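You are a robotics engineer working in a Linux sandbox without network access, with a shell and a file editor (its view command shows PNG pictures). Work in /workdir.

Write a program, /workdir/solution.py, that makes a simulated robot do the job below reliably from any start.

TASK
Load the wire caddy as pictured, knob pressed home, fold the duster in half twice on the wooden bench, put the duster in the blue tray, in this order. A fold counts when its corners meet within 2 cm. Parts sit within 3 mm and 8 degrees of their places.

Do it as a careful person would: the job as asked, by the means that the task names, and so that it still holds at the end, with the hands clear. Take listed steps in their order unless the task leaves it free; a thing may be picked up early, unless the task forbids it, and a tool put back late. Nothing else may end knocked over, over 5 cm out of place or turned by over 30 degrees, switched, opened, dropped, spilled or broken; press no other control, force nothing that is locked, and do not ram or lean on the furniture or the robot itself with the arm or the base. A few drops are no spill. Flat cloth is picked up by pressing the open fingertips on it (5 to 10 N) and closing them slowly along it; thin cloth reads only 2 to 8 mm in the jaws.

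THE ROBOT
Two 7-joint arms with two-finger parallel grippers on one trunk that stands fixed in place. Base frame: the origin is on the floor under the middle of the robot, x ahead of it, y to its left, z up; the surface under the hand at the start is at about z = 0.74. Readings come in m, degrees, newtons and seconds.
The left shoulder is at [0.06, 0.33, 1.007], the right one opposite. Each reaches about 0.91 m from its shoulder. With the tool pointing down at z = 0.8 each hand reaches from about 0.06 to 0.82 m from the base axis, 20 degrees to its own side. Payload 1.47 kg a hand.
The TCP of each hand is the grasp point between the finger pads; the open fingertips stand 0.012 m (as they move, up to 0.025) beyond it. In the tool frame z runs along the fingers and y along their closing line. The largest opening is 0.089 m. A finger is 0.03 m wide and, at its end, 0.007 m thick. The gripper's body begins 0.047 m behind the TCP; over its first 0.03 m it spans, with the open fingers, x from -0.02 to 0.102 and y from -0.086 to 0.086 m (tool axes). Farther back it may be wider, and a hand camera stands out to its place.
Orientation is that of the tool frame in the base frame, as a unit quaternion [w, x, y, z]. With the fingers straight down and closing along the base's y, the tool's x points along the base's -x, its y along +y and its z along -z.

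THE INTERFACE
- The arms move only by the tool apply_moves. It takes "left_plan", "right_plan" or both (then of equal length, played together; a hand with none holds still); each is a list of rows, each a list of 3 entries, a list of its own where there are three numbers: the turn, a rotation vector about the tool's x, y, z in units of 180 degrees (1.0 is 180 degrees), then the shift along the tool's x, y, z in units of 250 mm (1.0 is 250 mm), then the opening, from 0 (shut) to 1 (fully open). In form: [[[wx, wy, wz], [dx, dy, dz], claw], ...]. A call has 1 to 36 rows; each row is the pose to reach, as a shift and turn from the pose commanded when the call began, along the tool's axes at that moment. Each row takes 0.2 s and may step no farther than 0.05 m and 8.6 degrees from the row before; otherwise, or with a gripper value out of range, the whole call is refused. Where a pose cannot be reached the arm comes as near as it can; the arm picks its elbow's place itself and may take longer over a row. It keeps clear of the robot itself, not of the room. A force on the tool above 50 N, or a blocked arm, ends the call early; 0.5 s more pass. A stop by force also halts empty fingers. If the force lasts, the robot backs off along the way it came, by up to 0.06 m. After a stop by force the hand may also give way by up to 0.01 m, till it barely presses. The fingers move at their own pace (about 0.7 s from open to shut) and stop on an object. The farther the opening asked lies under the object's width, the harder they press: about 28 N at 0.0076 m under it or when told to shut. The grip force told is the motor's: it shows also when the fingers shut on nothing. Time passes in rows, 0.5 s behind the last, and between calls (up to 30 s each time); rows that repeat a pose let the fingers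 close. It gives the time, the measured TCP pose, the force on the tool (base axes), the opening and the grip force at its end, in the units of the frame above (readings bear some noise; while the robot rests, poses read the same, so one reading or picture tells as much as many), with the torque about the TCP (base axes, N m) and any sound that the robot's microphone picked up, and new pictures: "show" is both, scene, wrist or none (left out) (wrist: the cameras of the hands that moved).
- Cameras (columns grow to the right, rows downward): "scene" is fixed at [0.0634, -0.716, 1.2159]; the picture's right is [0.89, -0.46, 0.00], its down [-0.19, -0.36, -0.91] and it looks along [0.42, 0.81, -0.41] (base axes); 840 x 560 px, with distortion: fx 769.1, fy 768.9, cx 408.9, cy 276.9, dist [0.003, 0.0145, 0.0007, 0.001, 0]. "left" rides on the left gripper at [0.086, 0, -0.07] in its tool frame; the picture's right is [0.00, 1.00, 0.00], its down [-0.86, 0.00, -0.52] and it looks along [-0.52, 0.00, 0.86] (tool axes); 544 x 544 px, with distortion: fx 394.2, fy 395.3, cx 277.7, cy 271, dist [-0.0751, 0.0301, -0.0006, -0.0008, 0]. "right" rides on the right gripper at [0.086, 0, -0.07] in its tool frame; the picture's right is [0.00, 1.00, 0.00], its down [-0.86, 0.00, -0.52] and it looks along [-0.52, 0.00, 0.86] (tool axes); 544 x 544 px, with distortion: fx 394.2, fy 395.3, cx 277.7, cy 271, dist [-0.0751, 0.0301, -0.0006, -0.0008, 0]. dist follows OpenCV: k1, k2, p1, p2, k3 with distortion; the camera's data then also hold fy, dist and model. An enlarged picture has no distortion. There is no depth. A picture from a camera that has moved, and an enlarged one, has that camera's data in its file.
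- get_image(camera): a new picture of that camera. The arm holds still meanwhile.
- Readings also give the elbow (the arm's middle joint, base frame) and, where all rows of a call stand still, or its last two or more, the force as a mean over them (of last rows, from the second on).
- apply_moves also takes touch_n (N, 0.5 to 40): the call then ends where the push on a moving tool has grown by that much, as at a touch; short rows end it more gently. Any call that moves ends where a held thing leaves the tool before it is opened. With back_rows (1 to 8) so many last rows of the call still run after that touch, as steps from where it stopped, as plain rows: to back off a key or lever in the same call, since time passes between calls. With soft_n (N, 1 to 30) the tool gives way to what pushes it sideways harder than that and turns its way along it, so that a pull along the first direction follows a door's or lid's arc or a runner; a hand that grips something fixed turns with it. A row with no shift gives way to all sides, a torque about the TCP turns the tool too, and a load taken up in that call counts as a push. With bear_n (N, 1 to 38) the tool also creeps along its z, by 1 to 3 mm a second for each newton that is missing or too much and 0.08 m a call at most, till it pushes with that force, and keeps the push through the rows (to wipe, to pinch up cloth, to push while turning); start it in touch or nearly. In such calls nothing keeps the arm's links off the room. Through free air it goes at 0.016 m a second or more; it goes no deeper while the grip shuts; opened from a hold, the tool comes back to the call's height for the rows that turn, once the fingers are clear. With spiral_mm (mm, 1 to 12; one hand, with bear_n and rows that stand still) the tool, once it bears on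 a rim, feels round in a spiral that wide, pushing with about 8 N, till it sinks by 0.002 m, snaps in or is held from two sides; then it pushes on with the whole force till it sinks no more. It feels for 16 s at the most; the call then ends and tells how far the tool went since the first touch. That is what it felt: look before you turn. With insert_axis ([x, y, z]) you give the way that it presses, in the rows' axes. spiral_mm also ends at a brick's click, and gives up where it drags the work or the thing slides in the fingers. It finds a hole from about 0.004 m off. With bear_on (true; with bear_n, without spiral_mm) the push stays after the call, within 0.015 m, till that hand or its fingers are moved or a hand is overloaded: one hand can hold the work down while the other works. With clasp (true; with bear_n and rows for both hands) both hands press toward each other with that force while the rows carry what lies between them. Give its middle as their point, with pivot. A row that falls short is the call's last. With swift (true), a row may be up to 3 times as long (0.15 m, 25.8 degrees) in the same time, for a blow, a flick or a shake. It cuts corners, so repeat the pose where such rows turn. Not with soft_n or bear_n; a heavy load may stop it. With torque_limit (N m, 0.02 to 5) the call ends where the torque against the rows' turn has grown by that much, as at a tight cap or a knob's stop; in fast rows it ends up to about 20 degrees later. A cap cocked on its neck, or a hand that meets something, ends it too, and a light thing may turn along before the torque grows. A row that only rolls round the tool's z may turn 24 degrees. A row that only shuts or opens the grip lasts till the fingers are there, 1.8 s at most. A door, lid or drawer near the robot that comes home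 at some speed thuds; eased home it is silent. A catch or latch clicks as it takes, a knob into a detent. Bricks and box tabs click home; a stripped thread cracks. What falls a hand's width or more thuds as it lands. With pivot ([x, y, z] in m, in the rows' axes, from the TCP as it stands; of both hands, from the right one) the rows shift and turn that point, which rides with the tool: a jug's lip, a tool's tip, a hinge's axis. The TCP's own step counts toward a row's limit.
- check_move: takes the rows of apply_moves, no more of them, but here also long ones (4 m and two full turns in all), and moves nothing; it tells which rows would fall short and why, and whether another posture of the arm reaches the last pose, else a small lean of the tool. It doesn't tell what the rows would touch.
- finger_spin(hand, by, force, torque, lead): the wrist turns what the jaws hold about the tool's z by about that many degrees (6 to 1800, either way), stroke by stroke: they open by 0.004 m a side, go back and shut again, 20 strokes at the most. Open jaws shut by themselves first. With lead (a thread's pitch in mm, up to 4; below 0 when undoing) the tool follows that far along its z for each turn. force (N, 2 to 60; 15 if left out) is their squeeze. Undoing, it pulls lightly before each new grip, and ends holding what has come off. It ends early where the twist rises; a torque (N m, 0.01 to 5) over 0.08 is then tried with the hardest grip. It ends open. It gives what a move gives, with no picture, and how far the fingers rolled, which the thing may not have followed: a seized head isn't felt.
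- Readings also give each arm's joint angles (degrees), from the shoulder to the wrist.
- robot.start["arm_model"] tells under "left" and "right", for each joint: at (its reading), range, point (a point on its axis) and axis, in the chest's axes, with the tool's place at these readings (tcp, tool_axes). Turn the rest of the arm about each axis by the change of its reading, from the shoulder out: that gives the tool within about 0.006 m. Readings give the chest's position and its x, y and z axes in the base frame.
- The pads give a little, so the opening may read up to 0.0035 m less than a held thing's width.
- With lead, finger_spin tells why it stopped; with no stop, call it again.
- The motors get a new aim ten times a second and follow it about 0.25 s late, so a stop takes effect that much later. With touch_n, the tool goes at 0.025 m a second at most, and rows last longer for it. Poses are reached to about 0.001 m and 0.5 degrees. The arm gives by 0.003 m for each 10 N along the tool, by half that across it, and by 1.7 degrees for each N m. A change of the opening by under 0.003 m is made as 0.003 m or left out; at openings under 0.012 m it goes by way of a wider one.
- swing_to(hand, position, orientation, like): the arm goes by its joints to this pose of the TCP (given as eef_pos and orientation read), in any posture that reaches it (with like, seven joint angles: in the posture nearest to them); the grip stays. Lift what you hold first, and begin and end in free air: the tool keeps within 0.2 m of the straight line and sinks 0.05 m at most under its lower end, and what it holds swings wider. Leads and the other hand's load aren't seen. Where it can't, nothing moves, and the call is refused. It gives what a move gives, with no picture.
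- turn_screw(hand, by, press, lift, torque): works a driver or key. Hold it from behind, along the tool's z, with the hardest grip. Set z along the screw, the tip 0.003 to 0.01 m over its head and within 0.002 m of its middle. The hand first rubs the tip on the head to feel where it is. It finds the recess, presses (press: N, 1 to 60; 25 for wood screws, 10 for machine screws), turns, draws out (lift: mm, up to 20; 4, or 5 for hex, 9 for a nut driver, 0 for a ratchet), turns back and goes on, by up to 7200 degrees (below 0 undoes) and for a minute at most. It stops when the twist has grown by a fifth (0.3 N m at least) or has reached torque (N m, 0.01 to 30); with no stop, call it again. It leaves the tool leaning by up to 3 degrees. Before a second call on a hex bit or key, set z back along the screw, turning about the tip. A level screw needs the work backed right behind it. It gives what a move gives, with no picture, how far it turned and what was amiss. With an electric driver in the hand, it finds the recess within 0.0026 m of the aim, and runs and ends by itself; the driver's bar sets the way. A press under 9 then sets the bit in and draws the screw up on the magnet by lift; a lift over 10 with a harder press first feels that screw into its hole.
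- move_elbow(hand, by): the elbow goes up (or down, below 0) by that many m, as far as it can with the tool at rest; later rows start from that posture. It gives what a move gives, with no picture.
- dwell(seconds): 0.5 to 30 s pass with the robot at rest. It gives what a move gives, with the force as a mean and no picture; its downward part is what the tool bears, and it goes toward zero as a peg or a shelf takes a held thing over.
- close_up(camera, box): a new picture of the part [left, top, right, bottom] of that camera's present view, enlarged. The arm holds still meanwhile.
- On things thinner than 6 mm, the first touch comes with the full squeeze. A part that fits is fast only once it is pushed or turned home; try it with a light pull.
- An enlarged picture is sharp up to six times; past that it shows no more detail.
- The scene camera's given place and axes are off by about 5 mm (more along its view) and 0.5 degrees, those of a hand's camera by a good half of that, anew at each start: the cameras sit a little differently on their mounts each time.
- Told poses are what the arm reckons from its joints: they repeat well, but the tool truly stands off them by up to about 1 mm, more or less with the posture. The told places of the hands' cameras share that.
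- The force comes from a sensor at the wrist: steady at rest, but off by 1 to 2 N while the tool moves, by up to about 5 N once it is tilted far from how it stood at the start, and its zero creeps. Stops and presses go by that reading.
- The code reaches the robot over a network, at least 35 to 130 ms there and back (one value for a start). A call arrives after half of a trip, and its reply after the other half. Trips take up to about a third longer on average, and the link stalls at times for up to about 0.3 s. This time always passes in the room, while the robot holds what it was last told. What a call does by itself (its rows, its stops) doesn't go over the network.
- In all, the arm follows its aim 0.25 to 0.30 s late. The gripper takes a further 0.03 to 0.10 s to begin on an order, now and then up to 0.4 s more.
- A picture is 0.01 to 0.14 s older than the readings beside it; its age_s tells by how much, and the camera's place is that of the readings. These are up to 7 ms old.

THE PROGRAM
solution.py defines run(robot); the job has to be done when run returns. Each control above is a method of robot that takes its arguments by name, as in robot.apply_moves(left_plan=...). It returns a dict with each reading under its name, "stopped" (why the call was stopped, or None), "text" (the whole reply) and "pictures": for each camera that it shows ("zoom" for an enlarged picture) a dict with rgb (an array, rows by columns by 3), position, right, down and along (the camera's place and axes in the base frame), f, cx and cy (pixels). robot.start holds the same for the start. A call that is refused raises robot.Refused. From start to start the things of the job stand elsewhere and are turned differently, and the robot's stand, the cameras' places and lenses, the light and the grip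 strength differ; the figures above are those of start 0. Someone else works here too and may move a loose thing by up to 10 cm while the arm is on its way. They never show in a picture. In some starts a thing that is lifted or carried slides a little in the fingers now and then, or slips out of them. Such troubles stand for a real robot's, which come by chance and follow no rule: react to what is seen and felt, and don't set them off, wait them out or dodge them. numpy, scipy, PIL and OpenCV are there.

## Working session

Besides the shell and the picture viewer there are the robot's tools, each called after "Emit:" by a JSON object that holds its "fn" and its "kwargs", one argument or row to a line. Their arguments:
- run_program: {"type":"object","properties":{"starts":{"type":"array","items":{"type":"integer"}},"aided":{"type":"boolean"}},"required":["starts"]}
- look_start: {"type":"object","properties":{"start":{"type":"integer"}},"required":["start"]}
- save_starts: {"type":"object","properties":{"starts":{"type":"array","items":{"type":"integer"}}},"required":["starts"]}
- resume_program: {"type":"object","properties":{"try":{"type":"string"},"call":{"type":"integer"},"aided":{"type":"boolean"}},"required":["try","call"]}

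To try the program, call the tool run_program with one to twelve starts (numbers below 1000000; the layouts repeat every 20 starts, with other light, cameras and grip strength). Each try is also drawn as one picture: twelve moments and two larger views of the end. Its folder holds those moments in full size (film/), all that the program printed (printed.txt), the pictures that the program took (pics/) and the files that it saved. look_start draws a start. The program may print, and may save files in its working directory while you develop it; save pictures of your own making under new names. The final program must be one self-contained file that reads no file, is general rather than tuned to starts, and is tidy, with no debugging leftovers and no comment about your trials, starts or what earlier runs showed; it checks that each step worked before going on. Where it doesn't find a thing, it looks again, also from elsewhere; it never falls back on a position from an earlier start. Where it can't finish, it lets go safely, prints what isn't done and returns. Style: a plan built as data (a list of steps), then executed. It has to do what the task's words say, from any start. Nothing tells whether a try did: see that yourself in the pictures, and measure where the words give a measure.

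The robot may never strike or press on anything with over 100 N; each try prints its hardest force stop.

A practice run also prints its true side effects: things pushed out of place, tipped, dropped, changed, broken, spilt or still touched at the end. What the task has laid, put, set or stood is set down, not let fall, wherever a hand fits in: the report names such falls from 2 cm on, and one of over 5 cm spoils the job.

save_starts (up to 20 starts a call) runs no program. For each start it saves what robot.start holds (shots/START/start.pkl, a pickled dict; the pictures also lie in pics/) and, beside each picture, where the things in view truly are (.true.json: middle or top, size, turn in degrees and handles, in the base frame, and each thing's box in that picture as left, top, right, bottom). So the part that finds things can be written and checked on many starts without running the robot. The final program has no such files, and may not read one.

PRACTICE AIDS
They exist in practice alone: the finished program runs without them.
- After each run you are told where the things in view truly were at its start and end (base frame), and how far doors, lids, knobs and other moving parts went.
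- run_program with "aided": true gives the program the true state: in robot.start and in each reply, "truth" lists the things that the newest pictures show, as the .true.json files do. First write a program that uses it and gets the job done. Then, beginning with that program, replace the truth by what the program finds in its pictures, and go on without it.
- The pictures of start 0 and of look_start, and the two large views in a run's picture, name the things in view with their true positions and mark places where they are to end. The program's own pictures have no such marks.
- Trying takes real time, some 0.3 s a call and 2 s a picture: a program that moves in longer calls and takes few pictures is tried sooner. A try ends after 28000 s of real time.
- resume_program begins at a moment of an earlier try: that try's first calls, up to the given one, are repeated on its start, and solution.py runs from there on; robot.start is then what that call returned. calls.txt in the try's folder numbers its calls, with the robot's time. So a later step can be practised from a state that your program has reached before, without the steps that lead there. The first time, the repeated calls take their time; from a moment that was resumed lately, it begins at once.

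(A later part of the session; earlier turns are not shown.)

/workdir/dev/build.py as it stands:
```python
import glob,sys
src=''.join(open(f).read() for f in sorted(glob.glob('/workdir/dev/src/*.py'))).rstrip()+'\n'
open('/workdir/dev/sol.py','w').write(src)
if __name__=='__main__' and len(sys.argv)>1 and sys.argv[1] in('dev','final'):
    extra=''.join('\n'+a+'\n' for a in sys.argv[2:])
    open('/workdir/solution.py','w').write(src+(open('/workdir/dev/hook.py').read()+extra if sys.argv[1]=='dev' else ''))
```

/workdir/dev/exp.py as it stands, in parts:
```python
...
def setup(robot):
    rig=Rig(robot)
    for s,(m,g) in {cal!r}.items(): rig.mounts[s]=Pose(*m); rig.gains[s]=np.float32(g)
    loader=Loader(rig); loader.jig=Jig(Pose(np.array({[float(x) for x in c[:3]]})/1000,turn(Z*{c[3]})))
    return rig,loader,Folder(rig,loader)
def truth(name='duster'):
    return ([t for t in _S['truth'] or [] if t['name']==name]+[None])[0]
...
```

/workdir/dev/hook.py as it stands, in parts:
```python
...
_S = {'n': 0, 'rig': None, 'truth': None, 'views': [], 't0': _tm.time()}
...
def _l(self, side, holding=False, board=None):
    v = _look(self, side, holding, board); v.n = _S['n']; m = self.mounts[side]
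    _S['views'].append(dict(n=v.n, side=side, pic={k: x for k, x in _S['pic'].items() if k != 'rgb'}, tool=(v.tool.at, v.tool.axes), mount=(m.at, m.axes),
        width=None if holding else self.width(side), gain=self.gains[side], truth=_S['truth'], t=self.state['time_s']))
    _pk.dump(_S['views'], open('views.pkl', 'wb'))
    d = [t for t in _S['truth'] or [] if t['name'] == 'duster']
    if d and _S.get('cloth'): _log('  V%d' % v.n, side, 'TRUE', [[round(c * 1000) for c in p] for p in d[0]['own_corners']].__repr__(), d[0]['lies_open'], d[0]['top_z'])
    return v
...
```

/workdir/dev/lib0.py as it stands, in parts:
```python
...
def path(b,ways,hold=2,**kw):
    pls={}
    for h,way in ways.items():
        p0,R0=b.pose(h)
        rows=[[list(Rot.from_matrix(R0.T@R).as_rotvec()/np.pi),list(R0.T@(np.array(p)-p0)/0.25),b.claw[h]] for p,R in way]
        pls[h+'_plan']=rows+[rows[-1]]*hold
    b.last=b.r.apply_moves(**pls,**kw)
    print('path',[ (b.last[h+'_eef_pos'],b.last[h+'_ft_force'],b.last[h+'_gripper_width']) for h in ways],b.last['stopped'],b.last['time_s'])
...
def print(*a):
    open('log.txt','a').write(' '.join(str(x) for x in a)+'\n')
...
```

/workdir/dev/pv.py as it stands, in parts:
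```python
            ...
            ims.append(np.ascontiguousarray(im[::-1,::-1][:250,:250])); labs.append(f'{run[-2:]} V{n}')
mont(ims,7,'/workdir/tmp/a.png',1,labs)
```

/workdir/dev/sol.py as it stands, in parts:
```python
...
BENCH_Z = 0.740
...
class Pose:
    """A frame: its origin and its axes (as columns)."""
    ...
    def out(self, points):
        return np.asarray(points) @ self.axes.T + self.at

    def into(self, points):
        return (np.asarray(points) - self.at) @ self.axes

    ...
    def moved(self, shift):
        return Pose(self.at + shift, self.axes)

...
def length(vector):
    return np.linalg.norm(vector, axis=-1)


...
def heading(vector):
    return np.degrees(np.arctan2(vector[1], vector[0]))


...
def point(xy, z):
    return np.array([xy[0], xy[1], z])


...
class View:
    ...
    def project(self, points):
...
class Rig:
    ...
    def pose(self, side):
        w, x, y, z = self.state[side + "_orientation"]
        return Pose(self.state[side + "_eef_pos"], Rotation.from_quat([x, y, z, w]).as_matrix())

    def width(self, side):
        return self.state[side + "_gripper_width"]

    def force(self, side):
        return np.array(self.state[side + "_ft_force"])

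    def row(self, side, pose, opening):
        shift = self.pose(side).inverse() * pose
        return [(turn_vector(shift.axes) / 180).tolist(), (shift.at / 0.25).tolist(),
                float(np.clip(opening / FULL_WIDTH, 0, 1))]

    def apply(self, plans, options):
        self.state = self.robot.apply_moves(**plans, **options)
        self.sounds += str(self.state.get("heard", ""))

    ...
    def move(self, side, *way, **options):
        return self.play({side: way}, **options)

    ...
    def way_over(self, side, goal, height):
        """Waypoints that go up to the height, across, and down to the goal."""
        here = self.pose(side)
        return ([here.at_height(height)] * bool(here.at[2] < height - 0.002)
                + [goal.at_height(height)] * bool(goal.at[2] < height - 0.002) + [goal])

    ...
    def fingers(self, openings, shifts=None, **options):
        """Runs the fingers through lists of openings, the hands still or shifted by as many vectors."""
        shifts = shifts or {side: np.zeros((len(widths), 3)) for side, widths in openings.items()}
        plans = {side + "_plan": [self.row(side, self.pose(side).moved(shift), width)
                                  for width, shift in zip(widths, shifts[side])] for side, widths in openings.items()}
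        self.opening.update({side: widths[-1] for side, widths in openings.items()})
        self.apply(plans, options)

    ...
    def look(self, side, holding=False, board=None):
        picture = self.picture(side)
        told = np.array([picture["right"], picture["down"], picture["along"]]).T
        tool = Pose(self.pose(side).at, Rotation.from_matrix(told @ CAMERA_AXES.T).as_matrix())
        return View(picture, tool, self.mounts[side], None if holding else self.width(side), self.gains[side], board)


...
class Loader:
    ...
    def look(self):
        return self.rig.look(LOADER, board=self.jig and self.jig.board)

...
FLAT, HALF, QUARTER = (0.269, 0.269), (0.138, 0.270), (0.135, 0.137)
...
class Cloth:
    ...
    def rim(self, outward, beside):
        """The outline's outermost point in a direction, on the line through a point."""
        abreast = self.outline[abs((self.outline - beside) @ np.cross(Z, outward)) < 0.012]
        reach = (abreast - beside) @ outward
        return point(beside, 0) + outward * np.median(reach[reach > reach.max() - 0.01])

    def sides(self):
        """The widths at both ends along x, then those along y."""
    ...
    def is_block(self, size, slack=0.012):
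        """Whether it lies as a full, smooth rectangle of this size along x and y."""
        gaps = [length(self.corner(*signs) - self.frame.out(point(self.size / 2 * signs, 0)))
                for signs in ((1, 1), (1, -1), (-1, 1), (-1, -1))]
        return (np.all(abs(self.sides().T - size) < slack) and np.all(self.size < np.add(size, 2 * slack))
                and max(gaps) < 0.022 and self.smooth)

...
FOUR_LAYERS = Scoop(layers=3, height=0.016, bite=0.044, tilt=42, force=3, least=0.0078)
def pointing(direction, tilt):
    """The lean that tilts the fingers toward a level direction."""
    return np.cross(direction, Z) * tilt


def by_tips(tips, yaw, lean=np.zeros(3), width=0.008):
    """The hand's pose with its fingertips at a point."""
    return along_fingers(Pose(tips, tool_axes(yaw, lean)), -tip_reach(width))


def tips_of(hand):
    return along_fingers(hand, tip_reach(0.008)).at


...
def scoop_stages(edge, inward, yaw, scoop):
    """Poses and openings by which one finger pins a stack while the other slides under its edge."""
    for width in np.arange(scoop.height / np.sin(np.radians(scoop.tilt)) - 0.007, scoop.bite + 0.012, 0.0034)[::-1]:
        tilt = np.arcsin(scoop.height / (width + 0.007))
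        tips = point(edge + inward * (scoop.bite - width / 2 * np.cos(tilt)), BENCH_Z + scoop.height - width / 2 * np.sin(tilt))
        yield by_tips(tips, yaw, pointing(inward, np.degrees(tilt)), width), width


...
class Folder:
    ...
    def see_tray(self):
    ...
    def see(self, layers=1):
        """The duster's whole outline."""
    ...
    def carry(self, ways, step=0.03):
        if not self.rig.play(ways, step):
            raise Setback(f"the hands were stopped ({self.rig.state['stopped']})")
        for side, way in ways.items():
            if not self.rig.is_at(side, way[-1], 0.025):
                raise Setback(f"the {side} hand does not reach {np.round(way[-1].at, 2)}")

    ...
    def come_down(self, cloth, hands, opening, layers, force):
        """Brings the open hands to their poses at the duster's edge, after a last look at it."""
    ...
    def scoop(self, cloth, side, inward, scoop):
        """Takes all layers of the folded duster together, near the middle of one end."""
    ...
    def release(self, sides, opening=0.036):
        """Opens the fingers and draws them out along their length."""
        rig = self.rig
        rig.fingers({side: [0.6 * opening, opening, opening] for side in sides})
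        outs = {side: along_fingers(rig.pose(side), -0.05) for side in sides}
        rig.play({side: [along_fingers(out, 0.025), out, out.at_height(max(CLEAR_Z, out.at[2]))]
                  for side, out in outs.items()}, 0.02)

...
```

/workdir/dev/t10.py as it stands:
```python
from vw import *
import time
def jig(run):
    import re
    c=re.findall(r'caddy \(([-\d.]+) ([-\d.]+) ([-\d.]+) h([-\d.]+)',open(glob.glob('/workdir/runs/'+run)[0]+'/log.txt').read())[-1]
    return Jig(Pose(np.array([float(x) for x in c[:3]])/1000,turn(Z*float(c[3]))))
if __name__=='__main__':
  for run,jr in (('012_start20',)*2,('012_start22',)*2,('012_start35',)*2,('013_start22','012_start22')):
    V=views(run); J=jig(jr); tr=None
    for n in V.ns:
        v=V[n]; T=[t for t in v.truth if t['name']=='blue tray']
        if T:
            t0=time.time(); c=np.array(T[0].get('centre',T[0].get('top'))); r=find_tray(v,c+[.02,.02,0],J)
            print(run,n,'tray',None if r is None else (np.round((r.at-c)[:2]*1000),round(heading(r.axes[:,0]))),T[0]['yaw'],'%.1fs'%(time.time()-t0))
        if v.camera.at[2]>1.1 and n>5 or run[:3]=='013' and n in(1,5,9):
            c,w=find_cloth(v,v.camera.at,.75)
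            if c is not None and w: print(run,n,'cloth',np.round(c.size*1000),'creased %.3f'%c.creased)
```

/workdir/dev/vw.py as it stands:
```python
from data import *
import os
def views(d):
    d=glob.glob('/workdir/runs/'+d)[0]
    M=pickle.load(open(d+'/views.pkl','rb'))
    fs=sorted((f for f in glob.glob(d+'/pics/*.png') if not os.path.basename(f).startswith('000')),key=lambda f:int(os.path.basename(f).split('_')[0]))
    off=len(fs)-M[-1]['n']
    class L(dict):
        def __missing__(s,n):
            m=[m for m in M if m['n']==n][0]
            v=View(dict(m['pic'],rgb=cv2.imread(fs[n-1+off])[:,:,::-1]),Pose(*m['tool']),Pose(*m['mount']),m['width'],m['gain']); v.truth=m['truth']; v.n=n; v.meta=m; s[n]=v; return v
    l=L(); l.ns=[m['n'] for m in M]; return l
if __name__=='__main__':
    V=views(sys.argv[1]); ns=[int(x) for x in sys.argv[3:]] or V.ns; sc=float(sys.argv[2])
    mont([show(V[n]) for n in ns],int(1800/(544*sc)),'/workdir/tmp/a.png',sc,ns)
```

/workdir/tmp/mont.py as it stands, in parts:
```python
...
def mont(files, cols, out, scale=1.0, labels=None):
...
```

```bash
cd /workdir/dev; cat > hv.py <<'E'
from t10 import *
import re,sys
# wrist views while the packet hangs over the tray
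ims=[];labs=[]
for d in sorted(sum((glob.glob('/workdir/runs/'+p) for p in sys.argv[1].split(',')),[])):
    run=os.path.basename(d); V=views(run); L=open(d+'/log.txt').read().split('\n')
    for n,v in V.items():
        t=[t for t in v.truth or [] if t['name']=='duster']
        if t and min(c[2] for c in t[0]['own_corners'])>0.8 and v.tool.at[2]<0.95:
            c=np.array(t[0]['own_corners']); print(run[-3:],np.int32(np.round(v.tool.into(c)*1000)).tolist())
            im=np.uint8(np.clip(v.rgb[...,::-1],0,255)).copy()
            for k,p in enumerate(c): cv2.putText(im,str(k),tuple(np.int32(v.project(p)).tolist()),0,0.6,(0,0,255),2)
            ims.append(cv2.resize(im,(380,380))); labs.append(run[-3:]); break
mont(ims,4,'/workdir/tmp/a.png',1,labs)
E
python3 hv.py '021*'; grep -h -B2 -A0 "scoop ->" ../runs/021_start10[3569]/log.txt | grep " r " | cut -c1-150
```

```text
 137.0    fg r <440.8 -68.0 769.7 y-178 l14.4,-0.0> F[0.1, -0.1, 1.6] w58.0 J148,-33,-121 {'bear_n': 3} 
 141.2    fg r <440.9 -58.0 768.8 y-178 l41.8,1.3> F[0.2, -0.3, 2.5] w12.0 J129,-56,-117  
 144.9    fg r <442.8 -147.1 769.2 y-178 l14.5,0.4> F[-0.3, -0.1, 2.4] w57.6 J33,12,-10 {'bear_n': 3} 
 149.8    fg r <442.0 -136.8 768.2 y-178 l41.8,1.0> F[0.6, -0.4, 3.3] w9.6 J16,16,-4  
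 144.5    fg r <337.3 9.7 767.5 y-179 l12.9,0.3> F[-0.9, -0.2, 2.8] w65.2 J30,13,18 {'bear_n': 3} 
 149.1    fg r <336.8 22.8 769.3 y-179 l42.1,1.0> F[-2.7, 0.5, 3.4] w11.5 J-29,53,77  
 191.6    fg r <392.8 -151.6 769.1 y-178 l14.4,0.4> F[-1.5, -0.4, 4.6] w58.0 J44,5,-17 {'bear_n': 3} 
 196.6    fg r <391.8 -139.8 767.1 y-179 l41.9,1.1> F[-0.2, 2.4, 1.6] w12.3 J30,11,-16  Traceback (most recent call last):
  File "/workdir/dev/hv.py", line 14, in <module>
    mont(ims,4,'/workdir/tmp/a.png',1,labs)
    ~~~~^^^^^^^^^^^^^^^^^^^^^^^^^^^^^^^^^^^
  File "/workdir/tmp/mont.py", line 5, in mont
    h=max(i.shape[0] for i in ims); w=max(i.shape[1] for i in ims)
ValueError: max() iterable argument is empty
```

View /workdir/tmp/a.png

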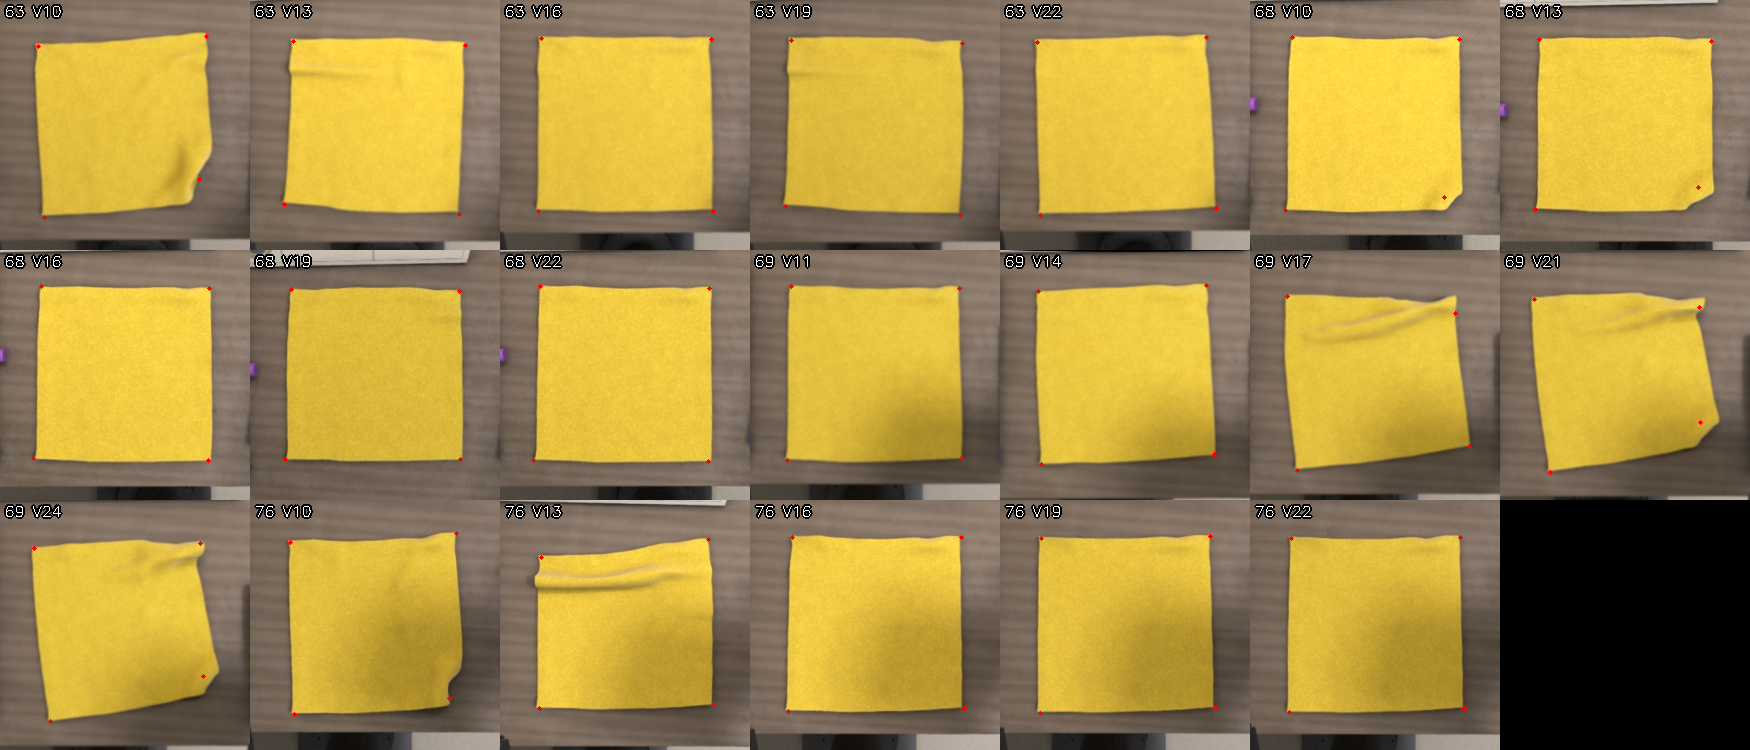

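```bash
cd /workdir/dev; cat t10.py | head -30; sed -i 's/v.tool.at\[2\]<0.95/v.tool.at[2]<0.95/' hv.py; grep -A3 "scoop ->" ../runs/021_start103/log.txt | tail -4 | cut -c1-200
```

```text
from vw import *
import time
def jig(run):
    import re
    c=re.findall(r'caddy \(([-\d.]+) ([-\d.]+) ([-\d.]+) h([-\d.]+)',open(glob.glob('/workdir/runs/'+run)[0]+'/log.txt').read())[-1]
    return Jig(Pose(np.array([float(x) for x in c[:3]])/1000,turn(Z*float(c[3]))))
if __name__=='__main__':
  for run,jr in (('012_start20',)*2,('012_start22',)*2,('012_start35',)*2,('013_start22','012_start22')):
    V=views(run); J=jig(jr); tr=None
    for n in V.ns:
        v=V[n]; T=[t for t in v.truth if t['name']=='blue tray']
        if T:
            t0=time.time(); c=np.array(T[0].get('centre',T[0].get('top'))); r=find_tray(v,c+[.02,.02,0],J)
            print(run,n,'tray',None if r is None else (np.round((r.at-c)[:2]*1000),round(heading(r.axes[:,0]))),T[0]['yaw'],'%.1fs'%(time.time()-t0))
        if v.camera.at[2]>1.1 and n>5 or run[:3]=='013' and n in(1,5,9):
            c,w=find_cloth(v,v.camera.at,.75)
            if c is not None and w: print(run,n,'cloth',np.round(c.size*1000),'creased %.3f'%c.creased)
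 141.2 scoop -> None
 143.3    mv r <440.3 -18.6 908.3 y-179 l41.7,1.2> F[0.3, 0.0, -0.5] w11.5 J120,-51,-91  
 145.7    mv r <470.3 -220.6 914.0 y176 l36.6,-2.6> F[0.3, 0.1, -0.3] w11.5 J87,-57,-82  
 145.7   V22 right TRUE [[423, -210, 928], [429, -234, 887], [428, -233, 893], [417, -226, 926]] 0.13 0.928
```

```bash
cd /workdir/dev; sed -i 's/for n,v in V.items():/for v in (V[n] for n in V.ns):/' hv.py; python3 hv.py '021*'
```

```text
100 [[-43, -16, -16], [-46, 28, 15], [-49, 23, 10], [-46, 21, 1]]
101 [[-47, -14, -8], [-41, 12, 19], [-45, 22, 8], [-55, 2, -12]]
102 [[-41, -20, -6], [-27, 27, 13], [-45, 21, 3], [-50, -7, -15]]
103 [[-48, -14, -7], [-40, 29, 12], [-41, 25, 8], [-53, 0, -15]]
104 [[-45, -18, -8], [-38, 28, 18], [-43, 23, 8], [-53, -8, -15]]
105 [[-49, -11, -6], [-49, 20, 18], [-44, 28, 4], [-52, -2, -15]]
106 [[-41, -20, -14], [-37, 24, 17], [-42, 22, 16], [-38, 27, 11]]
108 [[-51, -12, -7], [-39, 34, 14], [-45, 21, 1], [-51, -4, -17]]
109 [[-52, -11, -4], [-38, 28, 15], [-42, 25, 9], [-53, -4, -13]]
111 [[-47, -13, -6], [-36, 28, 14], [-40, 25, 8], [-48, -4, -18]]
112 [[-52, -10, -14], [-45, 26, 14], [-46, 22, 8], [-45, 23, 2]]
118 [[-49, -12, -16], [-41, 26, 14], [-45, 22, 9], [-44, 22, 2]]
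```

View /workdir/tmp/a.png

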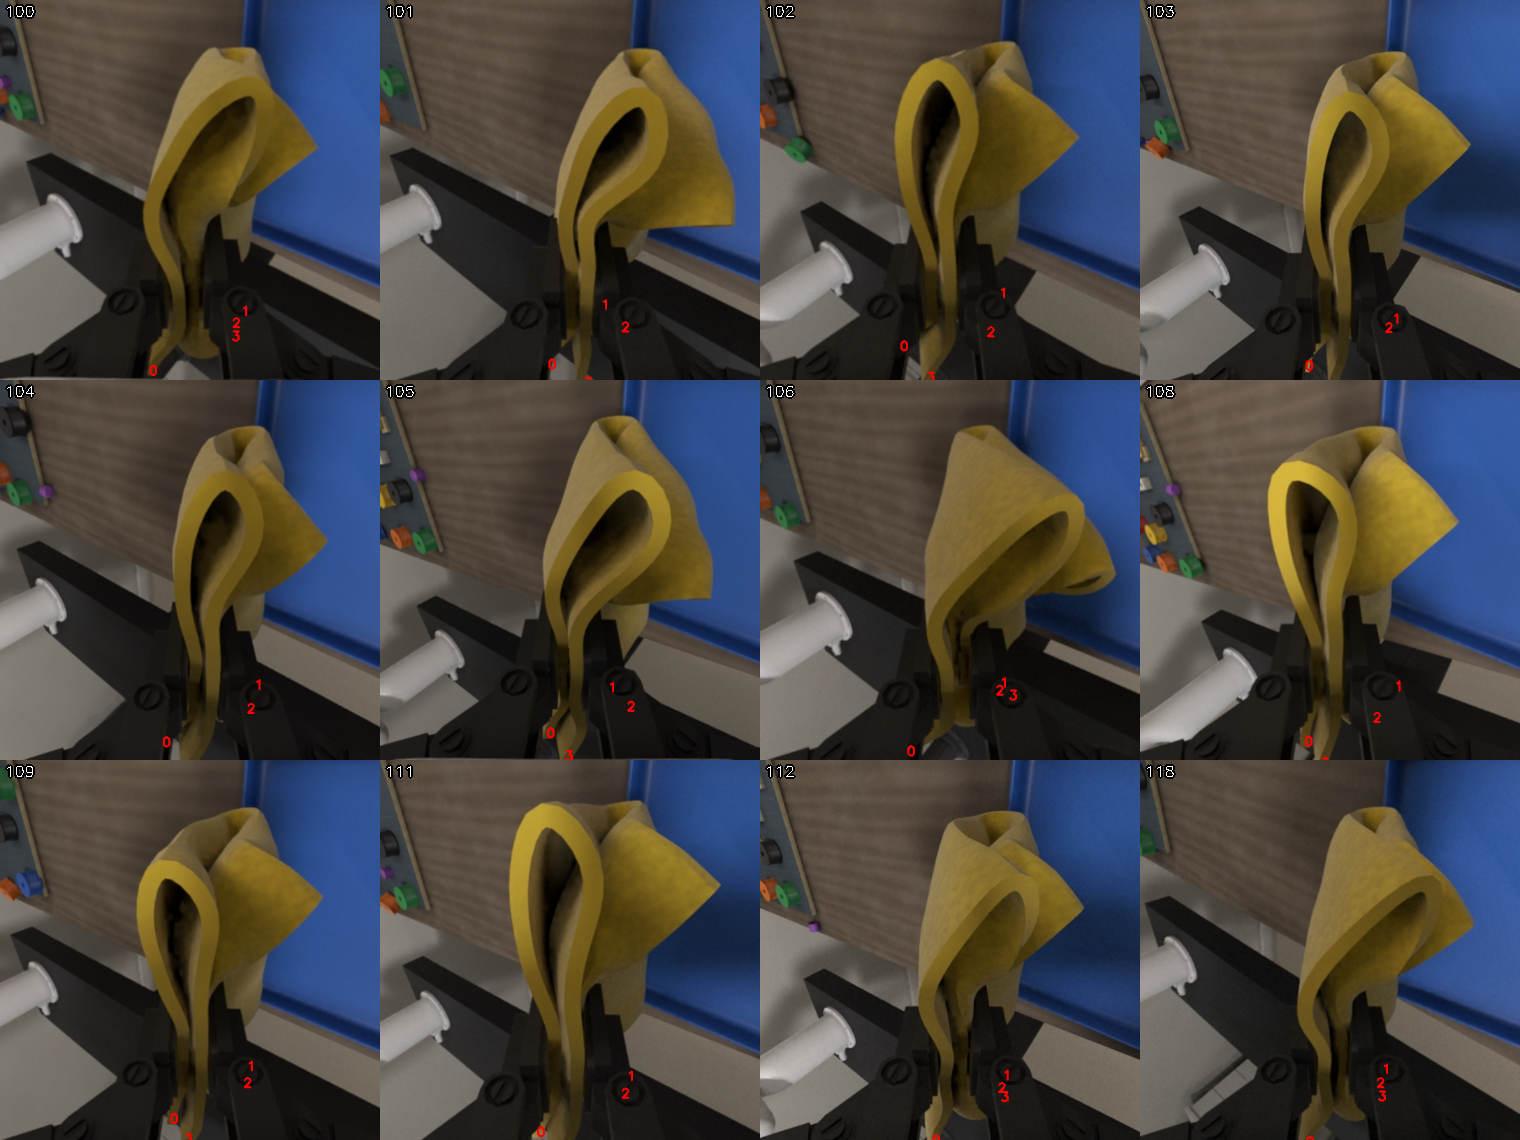

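```bash
cd /workdir/dev; ls ../runs/021_start106/film; grep -h TRUE ../runs/021_start10[3569]/log.txt | awk '$1>120' | grep -v " 0.5" | cut -c1-130 | awk '{k=$5$6$7$8$9; if(k!=p) print; p=k}'; cat pk.py
```

```text
00_0s.png
01_19s.png
02_30s.png
03_48s.png
04_59s.png
05_74s.png
06_99s.png
07_113s.png
08_129s.png
09_144s.png
10_164s.png
11_174s.png
 122.5   V19 left TRUE [[390, -70, 762], [389, -74, 744], [388, -78, 749], [387, -81, 757]] 0.26 0.772
 145.7   V22 right TRUE [[423, -210, 928], [429, -234, 887], [428, -233, 893], [417, -226, 926]] 0.13 0.928
 157.6   V23 right TRUE [[408, -315, 765], [406, -320, 747], [408, -327, 752], [406, -327, 759]] 0.27 0.773
 125.6   V19 left TRUE [[390, -147, 764], [389, -154, 743], [387, -156, 749], [390, -159, 758]] 0.26 0.772
 154.3   V22 right TRUE [[441, -283, 926], [440, -294, 888], [443, -309, 895], [437, -295, 928]] 0.13 0.928
 166.2   V23 right TRUE [[420, -383, 765], [418, -374, 748], [419, -391, 748], [420, -397, 757]] 0.28 0.776
 125.8   V19 left TRUE [[289, 3, 762], [289, -4, 743], [287, -7, 748], [286, -9, 757]] 0.25 0.772
 153.6   V22 right TRUE [[330, -136, 936], [334, -153, 885], [329, -152, 887], [333, -160, 888]] 0.14 0.936
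 169.7   V23 right TRUE [[314, -247, 763], [318, -232, 747], [317, -257, 747], [315, -259, 752]] 0.27 0.778
 167.5   V21 left TRUE [[347, -77, 821], [341, -161, 743], [339, -163, 749], [341, -91, 834]] 0.27 0.836
 176.1   V22 left TRUE [[339, -152, 765], [341, -161, 743], [339, -163, 748], [339, -163, 761]] 0.27 0.772
 201.3   V25 right TRUE [[375, -298, 924], [389, -318, 885], [385, -320, 892], [374, -309, 927]] 0.12 0.928
 213.7   V26 right TRUE [[368, -398, 768], [370, -407, 747], [370, -412, 753], [370, -411, 764]] 0.26 0.775
from t10 import *
import re,sys
# montage of the views logged between two patterns
ims=[];labs=[]
for d in sorted(sum((glob.glob('/workdir/runs/'+p) for p in sys.argv[1].split(',')),[])):
    run=os.path.basename(d); V=views(run); L=open(d+'/log.txt').read().split('\n')
    idx=[i for i,l in enumerate(L) if re.search(sys.argv[2],l)]
    if not idx: continue
    ns=[int(m[1]) for l in L[idx[0]:] for m in [re.search(r' V(\d+) \w+ TRUE',l)] if m][:int(sys.argv[3])]
    for n in ns:
        v=V[n]; T=[t for t in v.truth if t['name']=='duster'][0]; c=np.array(T['own_corners'])
        if v.camera.at[2]>1.1:
            cl=find_cloth(v,c.mean(0),.755)[0]
            if cl is None: continue
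            h=0.09 if cl.size.max()<0.17 else 0.18
            P=Map(v,cl.frame.at,h,0.755,h/150)
            im=np.uint8(np.clip(sample(v.rgb,P.uv)[...,::-1],0,255)).copy()
            for p in c:
                q=v.on_plane(v.project(p),0.755); cv2.circle(im,tuple(np.int32((q[:2]-P.origin)/P.cell)[::-1].tolist()),2,(0,0,255),-1)
            im=np.ascontiguousarray(im[::-1,::-1][:300,:300])
        else: im=cv2.resize(show(v),(300,300))
        ims.append(im); labs.append(f'{run[-2:]} V{n}')
mont(ims,6,'/workdir/tmp/a.png',1,labs)
```

```bash
cd /workdir/dev; cat > x_t1.py <<'E'
def offs(tag,cloth):
    d=truth(); c=np.array(d['own_corners']); c=cloth.frame.into(c)[[1,2,3,0]]; z=c[:,2]-.74; c=(c-c[0])*1000
    print(tag,'y',np.int32(np.round(c[1:,1])),'x',np.int32(np.round(c[1:,0])),'z',np.int32(np.round(z*1000)),'=%.0f'%length((c[:,None]-c)[...,:2]).max(),np.round(cloth.sides().ravel()*1000),'top',d['top_z'],'at',np.round(cloth.frame.at[:2]*1000))
def transfer(f,cloth,place,P):
    rig=f.rig
    f.scoop(cloth,'right',-cloth.frame.axes[:,1],FOUR_LAYERS._replace(**P['sc'])); w=rig.width('right')
    f.carry({"right": [rig.pose("right").moved(rise) for rise in ([0, -0.03, 0.07], [0, -0.04, 0.14])]}, 0.025)
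    at=lambda y,h: by_tips(place.out([-0.012,y,h]),heading(-place.axes[:,0]),pointing(-place.axes[:,1],P['tilt']))
    f.carry({'right':[at(P['path'][0][0],0.15)]},0.025); rig.look('right')
    print('  w%.1f %.1f'%(w*1000,rig.width('right')*1000),'hang',np.int32(np.round((np.array(truth()['own_corners'])[[1,2,3,0]]-tips_of(rig.pose('right')))*1000)).tolist())
    f.carry({'right':[at(*p) for p in P['path']]},0.012)
    f.last_seen=place.at
    upper = rig.pose("right").axes[:, 1] * np.sign(rig.pose("right").axes[2, 1])
    rig.fingers({"right": [0.016, 0.024, 0.030]}, {"right": [upper * shift for shift in (0.002, 0.006, 0.009)]})
    f.release(["right"], 0.030)
def run(robot):
    rig,loader,f=setup(robot); _S['cloth']=1; f.see_tray()
    cloth=f.see(3); offs('start',cloth); home=Pose(point(cloth.frame.at,BENCH_Z),cloth.frame.axes)
    for P in PS:
        transfer(f,cloth,home if P is not PS[-1] else f.tray,P); cloth=f.see(3); offs('after',cloth)
E
for s in 103 105 106 109; do t=$(grep "STEP duster in the tray" ../runs/021_start$s/log.txt | awk '{print $1}'); echo $s $(grep " $t s" ../runs/021_start$s/calls.txt); done
python3 exp.py 021_start105 x_t1.py "P=dict(sc={},tilt=36,path=[(-0.06,0.105),(-0.02,0.07),(0.03,0.022),(0.042,0.014)]);PS=[P,P,P,dict(P)]"
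```

```text
103 57 120.5 s apply_moves
105 57 121.7 s apply_moves
106 57 124.0 s apply_moves
109 72 174.2 s apply_moves
```

Emit:
{"fn": "resume_program", "kwargs": {
  "try": "021_start105",
  "call": 57,
  "aided": true
}}

```text
start 105: the program ran to its end; ended at 286 s after 78 calls; force stops 0; side effects: none; picture: runs/022_start105/film.png
truly, at the start (base frame, m): wire reel middle [0.489, 0.395, 0.763], turned -171.0 degrees; wire reel middle [0.508, 0.211, 0.763], turned -90.0 degrees; wire reel middle [0.404, 0.44, 0.76], turned -73.0 degrees; wire reel middle [0.498, 0.294, 0.763], turned 123.0 degrees; wire reel middle [0.415, 0.181, 0.763], turned -24.0 degrees; wire reel middle [0.409, 0.292, 0.763], turned -76.0 degrees; top bar middle [0.569, 0.317, 0.758], turned -90.0 degrees; knob middle [0.534, 0.151, 0.748], turned -110.0 degrees; duster middle [0.56, 0.001, 0.758], its own corners [[0.5, 0.015, 0.743], [0.542, -0.067, 0.743], [0.653, -0.081, 0.743], [0.581, 0.15, 0.746]], 44% lying open; wooden bench top [0.745, 0.015, 0.74], turned -90.0 degrees; blue tray top [0.494, -0.341, 0.744], turned -97.0 degrees; wire caddy board middle [0.54, 0.295, 0.748], turned -90.0 degrees; wire caddy middle [0.645, 0.295, 0.793], turned -90.0 degrees; red plug middle [0.619, 0.476, 0.746], turned -1.0 degrees; wire caddy leaflet middle [0.821, 0.001, 0.873], turned -91.0 degrees; red plug middle [0.661, 0.476, 0.746], turned -179.0 degrees
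truly, at the end (base frame, m): wire reel middle [0.508, 0.211, 0.763], turned -90.0 degrees; wire reel middle [0.415, 0.181, 0.763], turned -24.0 degrees; top bar middle [0.569, 0.317, 0.758], turned -90.0 degrees; knob middle [0.534, 0.151, 0.748], turned -110.0 degrees; duster middle [0.494, -0.312, 0.76], its own corners [[0.422, -0.415, 0.747], [0.424, -0.238, 0.758], [0.418, -0.276, 0.747], [0.444, -0.326, 0.747]], 35% lying open; wooden bench top [0.745, 0.015, 0.74], turned -90.0 degrees; blue tray top [0.505, -0.347, 0.744], turned -100.0 degrees; blue tray middle [0.505, -0.347, 0.752], turned -100.0 degrees; wire caddy board middle [0.54, 0.295, 0.748], turned -90.0 degrees; wire caddy middle [0.645, 0.295, 0.793], turned -90.0 degrees
start y [-2 -5  7] x [-2  1  1] z [ 3  9 18 24] =12 [140. 137. 134. 140.] top 0.772 at [451. -91.]
  w15.7 15.7 hang [[-39, 14, -106], [-53, -3, -95], [-53, -27, -84], [-56, -34, -61]]
after y [-24 -25 -10] x [0 5 0] z [ 4  6 17 22] =26 [138. 140. 137. 138.] top 0.774 at [453. -76.]
  w12.5 12.0 hang [[-47, 4, -125], [-55, 0, -98], [-49, -20, -89], [-56, -25, -66]]
after y [-22 -25 -10] x [-5  3 -6] z [ 3  3 18 23] =25 [137. 142. 134. 139.] top 0.784 at [452. -83.]
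  w14.7 14.1 hang [[-58, -17, -77], [-54, -21, -88], [-46, -36, -78], [-55, -38, -52]]
after y [-41 -70 -96] x [-8 -4  8] z [-20 -30 -17 -31] =96 [ 91. 128.  94. 144.] top 0.803 at [ 381. -266.]
  w14.1 14.1 hang [[-40, 52, -28], [-75, 23, -33], [-44, 46, -148], [-50, -32, -148]]
after y [ -38  -85 -176] x [-1 32 22] z [18  7  7  7] =177 [126. 120. 172. 205.] top 0.804 at [ 491. -318.]
```

```bash
cd /workdir/dev; cat > x_t2.py <<'E'
def run(robot):
    rig,loader,f=setup(robot); _S['cloth']=1; f.see_tray()
    cloth=f.see(3); ahead,left=cloth.frame.axes[:,0],cloth.frame.axes[:,1]
    for h in (0.016,0.012,0.009):
        st=list(scoop_stages(cloth.rim(-left, cloth.frame.at - ahead * 0.012), left, heading(-ahead), FOUR_LAYERS._replace(height=h,bite=.046)))
        hand,w=st[0]; rig.opening['right']=w
        rig.move('right',*rig.way_over('right',hand.moved(Z*0.02),0.85 if h==0.016 else 0)); rig.fingers({'right':[w]*3}); F0=rig.force('right'); T0=np.array(rig.state['right_torque'])
        for dz in (8,5,3,2,1,0,-1,-2,-3):
            rig.move('right',hand.moved(Z*dz/1000),hand.moved(Z*dz/1000),hand.moved(Z*dz/1000),step=0.004)
            F=rig.force('right')-F0; T=np.array(rig.state['right_torque'])-T0
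            print(h,dz,'%.1f'%((rig.pose('right').at[2]-hand.at[2])*1000),np.round(F,1),np.round(T,3))
            if F[2]>16: break
        rig.move('right',hand.moved(Z*0.03))
E
python3 exp.py 021_start105 x_t2.py
```

```text
(no output)
```

Emit:
{"fn": "resume_program", "kwargs": {
  "try": "021_start105",
  "call": 57,
  "aided": true
}}

```text
start 105: the program ran to its end; ended at 183 s after 43 calls; force stops 0; side effects: none; picture: runs/023_start105/film.png
truly, at the start (base frame, m): wire reel middle [0.489, 0.395, 0.763], turned -171.0 degrees; wire reel middle [0.508, 0.211, 0.763], turned -90.0 degrees; wire reel middle [0.404, 0.44, 0.76], turned -73.0 degrees; wire reel middle [0.498, 0.294, 0.763], turned 123.0 degrees; wire reel middle [0.415, 0.181, 0.763], turned -24.0 degrees; wire reel middle [0.409, 0.292, 0.763], turned -76.0 degrees; top bar middle [0.569, 0.317, 0.758], turned -90.0 degrees; knob middle [0.534, 0.151, 0.748], turned -110.0 degrees; duster middle [0.56, 0.001, 0.758], its own corners [[0.5, 0.015, 0.743], [0.542, -0.067, 0.743], [0.653, -0.081, 0.743], [0.581, 0.15, 0.746]], 44% lying open; wooden bench top [0.745, 0.015, 0.74], turned -90.0 degrees; blue tray top [0.494, -0.341, 0.744], turned -97.0 degrees; wire caddy board middle [0.54, 0.295, 0.748], turned -90.0 degrees; wire caddy middle [0.645, 0.295, 0.793], turned -90.0 degrees; red plug middle [0.619, 0.476, 0.746], turned -1.0 degrees; wire caddy leaflet middle [0.821, 0.001, 0.873], turned -91.0 degrees; red plug middle [0.661, 0.476, 0.746], turned -179.0 degrees
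truly, at the end (base frame, m): wire reel middle [0.508, 0.211, 0.763], turned -90.0 degrees; wire reel middle [0.404, 0.44, 0.76], turned -73.0 degrees; wire reel middle [0.498, 0.294, 0.763], turned 123.0 degrees; wire reel middle [0.415, 0.181, 0.763], turned -24.0 degrees; wire reel middle [0.409, 0.292, 0.763], turned -76.0 degrees; top bar middle [0.569, 0.317, 0.758], turned -90.0 degrees; knob middle [0.534, 0.151, 0.748], turned -110.0 degrees; duster middle [0.448, -0.095, 0.752], its own corners [[0.385, -0.148, 0.764], [0.384, -0.156, 0.743], [0.383, -0.158, 0.749], [0.386, -0.161, 0.759]], 26% lying open; wooden bench top [0.745, 0.015, 0.74], turned -90.0 degrees; blue tray top [0.494, -0.341, 0.744], turned -97.0 degrees; blue tray middle [0.494, -0.341, 0.752], turned -97.0 degrees; wire caddy leaflet middle [0.821, 0.001, 0.873], turned -91.0 degrees
0.016 8 7.7 [-0.1  0.  -0.5] [ 0.01 -0.02 -0.01]
0.016 5 5.1 [-0.3  0.  -0.2] [ 0.   -0.05 -0.02]
0.016 3 3.0 [-0.1 -0.2 -0.1] [ 0.03 -0.03 -0.01]
0.016 2 2.4 [-0.2  0.   0.1] [ 0.03 -0.04 -0.02]
0.016 1 0.8 [ 0.2 -0.5  0.7] [ 0.06 -0.02 -0.02]
0.016 0 -0.1 [-0.7  0.   1. ] [ 0.08 -0.03  0.  ]
0.016 -1 -0.2 [-0.9 -0.1  2.9] [0.01 0.03 0.01]
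0.016 -2 -0.9 [-1.5 -1.7  6.8] [-0.12  0.05  0.02]
0.016 -3 -1.4 [-2.8 -3.5 10.8] [-0.36  0.06 -0.03]
0.012 8 8.1 [0.4 0.  0.6] [-0.01  0.02  0.  ]
0.012 5 5.2 [ 0.3 -0.1  1. ] [ 0.01  0.   -0.01]
0.012 3 2.8 [-0.1  0.5  2. ] [0.05 0.01 0.01]
0.012 2 2.3 [-0.3  0.4  2.4] [0.03 0.03 0.03]
0.012 1 1.5 [ 0.  -0.6  3. ] [0.04 0.03 0.01]
0.012 0 0.9 [-0.3 -0.6  3.8] [0.09 0.03 0.02]
0.012 -1 -0.1 [-0.5  0.   7.3] [ 0.03  0.03 -0.02]
0.012 -2 -0.4 [-0.7 -0.8  9.4] [0.03 0.   0.07]
0.012 -3 -0.8 [-1.7 -3.3 15.1] [-0.18 -0.04  0.04]
0.009 8 8.4 [0.4 0.4 0.5] [-0.01  0.03 -0.01]
0.009 5 5.2 [-0.2  0.4  1.7] [ 0.   -0.02  0.  ]
0.009 3 3.8 [-0.8 -0.6  3.6] [ 0.1  -0.01  0.01]
0.009 2 2.7 [ 0.2 -0.1  5.3] [ 0.14  0.01 -0.01]
0.009 1 1.6 [0.3 0.2 6.9] [ 0.24  0.04 -0.01]
0.009 0 1.0 [0.3 1.  9.3] [0.29 0.06 0.  ]
0.009 -1 0.3 [-0.8  1.9 11.4] [0.35 0.05 0.02]
0.009 -2 -0.1 [-2.3  1.9 17. ] [0.38 0.08 0.05]
```

```bash
cd /workdir/dev; cat > x_t3.py <<'E'
def offs(tag,frame,extra=''):
    d=truth(); c=np.array(d['own_corners']); c=frame.into(c)[[1,2,3,0]]; z=c[:,2]-.74; y0=c[0,1]; c=(c-c[0])*1000
    print(tag,'L1 %.0f'%(y0*1000),'y',np.int32(np.round(c[1:,1])),'x',np.int32(np.round(c[1:,0])),'z',np.int32(np.round(z*1000)),'=%.0f'%length((c[:,None]-c)[...,:2]).max(),'top',d['top_z'],extra)
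def transfer(f,cloth,place,P):
    rig=f.rig; sc=FOUR_LAYERS._replace(**P['sc']); off=P.get('off',0.012); side='right'
    ahead,inward=cloth.frame.axes[:,0],cloth.frame.axes[:,1]
    stages = list(scoop_stages(cloth.rim(-inward, cloth.frame.at - ahead * off), inward, heading(-ahead), sc))
    f.come_down(cloth, {side: stages[0][0]}, stages[0][1], sc.layers, 14)
    rig.fingers({side: [stages[0][1]] * 3}, bear_n=sc.force)
    rise = Z * (rig.pose(side).at - stages[0][0].at); F=rig.force(side)[2]
    rig.apply({side + "_plan": [rig.row(side, hand.moved(rise), width) for hand, width in stages[1:]]}, {})
    rig.fingers({side: [0.004, 0]}); w=rig.width('right')
    if VERB: rig.look(side); offs('  grip',cloth.frame)
    f.carry({"right": [rig.pose("right").moved(rise) for rise in ([0, 0.03, 0.07], [0, 0.04, 0.14])]}, 0.025)
    at=lambda y,h: by_tips(place.out([-off,y,h]),heading(-place.axes[:,0]),pointing(place.axes[:,1],P['tilt']))
    f.carry({'right':[at(P['path'][0][0],0.15)]},0.025); w2=rig.width('right')
    if VERB: rig.look(side); offs('  hang',cloth.frame)
    f.carry({'right':[at(*p) for p in P['path']]},0.012)
    if VERB: rig.look(side); offs('  down',place)
    f.last_seen=place.at
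    upper = rig.pose("right").axes[:, 1] * np.sign(rig.pose("right").axes[2, 1])
    rig.fingers({"right": [0.016, 0.024, 0.030]}, {"right": [upper * shift for shift in (0.002, 0.006, 0.009)]})
    f.release(["right"], 0.030)
    return 'rise %.1f F%.1f w%.1f %.1f'%(rise[2]*1000,F,w*1000,w2*1000)
def trial(f,PS):
    cloth=f.see(3); offs('start',cloth.frame); home=Pose(point(cloth.frame.at,BENCH_Z),cloth.frame.axes)
    for P in PS:
        e=transfer(f,cloth,home,P); cloth=f.see(3); offs('after',cloth.frame,e+' s%s'%np.round(cloth.sides()[1]*1000))
        if not cloth.is_block(QUARTER): break
P0=[(0.06,0.10),(-0.02,0.025),(-0.033,0.014)]
E
cat > x_t3r.py <<'E'
def run(robot):
    rig,loader,f=setup(robot); _S['cloth']=1; f.see_tray(); trial(f,PS)
E
python3 exp.py 021_start105 x_t3.py "$(cat x_t3r.py)" "VERB=1;P=dict(sc=dict(height=.012,force=8,tilt=36,bite=.046),tilt=36,path=P0);PS=[P]*4"
```

```text
(no output)
```

Emit:
{"fn": "resume_program", "kwargs": {
  "try": "021_start105",
  "call": 57,
  "aided": true
}}

```text
start 105: the program ran to its end; ended at 281 s after 88 calls; force stops 0; side effects: none; picture: runs/024_start105/film.png
truly, at the start (base frame, m): wire reel middle [0.489, 0.395, 0.763], turned -171.0 degrees; wire reel middle [0.508, 0.211, 0.763], turned -90.0 degrees; wire reel middle [0.404, 0.44, 0.76], turned -73.0 degrees; wire reel middle [0.498, 0.294, 0.763], turned 123.0 degrees; wire reel middle [0.415, 0.181, 0.763], turned -24.0 degrees; wire reel middle [0.409, 0.292, 0.763], turned -76.0 degrees; top bar middle [0.569, 0.317, 0.758], turned -90.0 degrees; knob middle [0.534, 0.151, 0.748], turned -110.0 degrees; duster middle [0.56, 0.001, 0.758], its own corners [[0.5, 0.015, 0.743], [0.542, -0.067,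 0.743], [0.653, -0.081, 0.743], [0.581, 0.15, 0.746]], 44% lying open; wooden bench top [0.745, 0.015, 0.74], turned -90.0 degrees; blue tray top [0.494, -0.341, 0.744], turned -97.0 degrees; wire caddy board middle [0.54, 0.295, 0.748], turned -90.0 degrees; wire caddy middle [0.645, 0.295, 0.793], turned -90.0 degrees; red plug middle [0.619, 0.476, 0.746], turned -1.0 degrees; wire caddy leaflet middle [0.821, 0.001, 0.873], turned -91.0 degrees; red plug middle [0.661, 0.476, 0.746], turned -179.0 degrees
truly, at the end (base frame, m): wire reel middle [0.508, 0.211, 0.763], turned -90.0 degrees; wire reel middle [0.404, 0.44, 0.76], turned -73.0 degrees; wire reel middle [0.498, 0.294, 0.763], turned 123.0 degrees; wire reel middle [0.415, 0.181, 0.763], turned -24.0 degrees; wire reel middle [0.409, 0.292, 0.763], turned -76.0 degrees; knob middle [0.534, 0.151, 0.748], turned -110.0 degrees; duster middle [0.449, -0.09, 0.752], its own corners [[0.384, -0.143, 0.761], [0.382, -0.148, 0.744], [0.388, -0.158, 0.747], [0.388, -0.159, 0.753]], 27% lying open; blue tray top [0.494, -0.341, 0.744], turned -97.0 degrees; blue tray middle [0.494, -0.341, 0.752], turned -97.0 degrees
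start L1 -62 y [-2 -5  7] x [-2  1  1] z [ 3  9 18 24] =12 top 0.772 
  grip L1 -60 y [-3  7 18] x [-2 -7 -5] z [ 3 10 42 41] =21 top 0.782 
  hang L1 29 y [-2 11 24] x [ -6 -12 -10] z [139 150 185 183] =26 top 0.925 
  down L1 -61 y [-4  6 18] x [ 0 -7 -7] z [-736 -726 -691 -693] =23 top 0.789 
after L1 -61 y [-5 -6  7] x [2 4 2] z [ 3  8 17 23] =13 top 0.77 rise -0.1 F7.1 w13.1 12.5 s[135. 139.]
  grip L1 -60 y [-3  3 14] x [ 0 -6 -6] z [ 3  8 37 37] =18 top 0.78 
  hang L1 25 y [ 1 10 23] x [ -5 -10 -10] z [138 149 184 182] =25 top 0.925 
  down L1 -59 y [-5  0 13] x [ 1 -3 -4] z [-737 -726 -694 -695] =19 top 0.786 
after L1 -59 y [-8 -9  5] x [2 5 2] z [ 3  8 17 23] =14 top 0.77 rise -0.2 F8.5 w12.8 12.5 s[134. 140.]
  grip L1 -60 y [-2 -3 12] x [3 6 0] z [ 3 10 19 38] =16 top 0.778 
  hang L1 28 y [ 4  4 23] x [-3 -2 -8] z [142 150 160 181] =24 top 0.923 
  down L1 -58 y [-4 -4 13] x [ 3  5 -2] z [-737 -726 -716 -697] =18 top 0.785 
after L1 -60 y [-8 -9  6] x [4 5 1] z [ 4  7 14 22] =16 top 0.771 rise -0.3 F8.4 w13.6 13.1 s[136. 141.]
  grip L1 -57 y [-4 -6  6] x [8 9 3] z [ 3  8 14 34] =13 top 0.779 
  hang L1 31 y [ 0 -2 16] x [ 5  6 -2] z [145 150 157 180] =20 top 0.924 
  down L1 -58 y [-1 -5  9] x [ 5  7 -1] z [-734 -726 -720 -698] =16 top 0.786 
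after L1 -58 y [-10 -11   5] x [6 6 2] z [ 4  7 13 21] =16 top 0.771 rise -0.2 F6.1 w13.1 13.1 s[137. 142.]
```

```bash
cd /workdir/runs; for s in 103 105 109; do echo "## $s"; grep -E " (mv|SWING) " 021_start$s/log.txt | python3 -c "
import sys,re
o=''
for l in sys.stdin:
    for m in re.finditer(r' ([lr]) <([-\d.]+) ([-\d.]+) ([-\d.]+) y(-?\d+).*? J(-?\d+),(-?\d+),(-?\d+)',l):
        s='%s%s %d,%d,%d J%s,%s,%s; '%('SW' if 'SWING' in l else '',m[1],float(m[2]),float(m[3]),float(m[4]),m[6],m[7],m[8])
        if max(abs(int(m[6])),abs(int(m[8])))>68 or 'SWING' in l or float(m[4])>1000: o+=s
print(o)"; done
```

```text
## 103
SWr 534,-330,1127 J20,-19,-17; SWl 510,384,1127 J-11,-4,16; l 509,384,1128 J-11,-4,16; l 518,403,1068 J-12,-3,14; l 329,470,1021 J-26,-34,0; r 443,-243,1096 J21,-33,-4; r 328,-470,1020 J9,-40,-28; l 462,55,1096 J-12,-17,45; r 332,-50,1016 J40,-16,4; l 330,153,1014 J-13,-39,36; r 329,-470,1018 J9,-40,-28; l 463,54,1095 J-20,-20,51; l 416,151,780 J-79,-13,111; r 328,-469,1019 J52,-69,-47; l 462,58,1097 J6,-14,29; l 397,56,1097 J25,-22,17; l 330,471,1020 J4,-38,-24; r 423,-268,1096 J71,-53,-36; r 440,-66,830 J135,-29,-105; r 441,-68,794 J143,-31,-115; r 440,-67,770 J148,-33,-121; r 440,-18,908 J120,-51,-91; r 470,-220,914 J87,-57,-82; r 462,-315,779 J86,-61,-105; r 461,-337,900 J75,-59,-84; r 422,-267,1096 J60,-47,-31; r 330,-470,1020 J44,-60,-46; 
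## 105
SWr 534,-330,1127 J20,-19,-17; SWl 509,384,1127 J-1,-4,6; l 509,384,1128 J-1,-4,6; l 520,301,1067 J2,0,12; l 329,469,1019 J-17,-35,-7; r 444,-344,1096 J16,-36,-14; r 329,-469,1019 J7,-39,-26; l 464,-32,1095 J0,0,48; r 332,-138,1014 J30,-27,3; l 331,65,1013 J1,-23,36; r 329,-470,1018 J6,-39,-25; l 462,-32,1096 J0,0,48; r 418,-131,780 J102,16,-64; r 398,-130,900 J164,31,-125; r 330,-471,1019 J121,37,-156; l 462,-29,1096 J64,0,-17; l 398,-26,1097 J80,-9,-24; SWl 398,-27,1096 J29,-9,22; l 330,469,1020 J8,-39,-26; r 437,-340,1096 J132,44,-148; SWr 437,-340,1095 J19,-38,-15; r 439,-340,1096 J-2,-36,0; r 329,-470,1019 J-12,-35,-12; 
## 109
SWr 534,-330,1127 J20,-19,-17; SWl 510,384,1128 J-11,-4,15; l 509,384,1127 J-11,-5,15; l 470,301,1068 J-6,-10,21; l 329,470,1018 J-20,-34,-5; r 394,-344,1095 J16,-47,-13; r 329,-470,1021 J7,-39,-27; l 410,-36,1095 J-11,-11,58; r 281,-138,1016 J31,-36,7; l 281,62,1014 J-6,-38,44; r 328,-469,1019 J8,-40,-27; l 413,-36,1096 J-19,-13,64; r 282,-139,1015 J33,-36,5; l 281,68,1014 J-9,-41,45; r 328,-467,1019 J11,-41,-29; l 413,-34,1097 J-51,16,114; SWl 412,-34,1098 J25,-6,25; l 369,63,780 J119,19,-69; r 369,-135,780 J-51,-15,91; l 349,63,900 J172,32,-120; r 330,-469,1019 J14,-42,-31; l 411,-32,1095 J156,18,-113; SWl 410,-32,1095 J27,-6,24; l 351,-30,1095 J40,-13,16; l 331,469,1021 J18,-43,-33; r 381,-349,1096 J21,-51,-16; r 383,-348,1095 J0,-48,-3; r 329,-469,1019 J-7,-36,-15; 
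```

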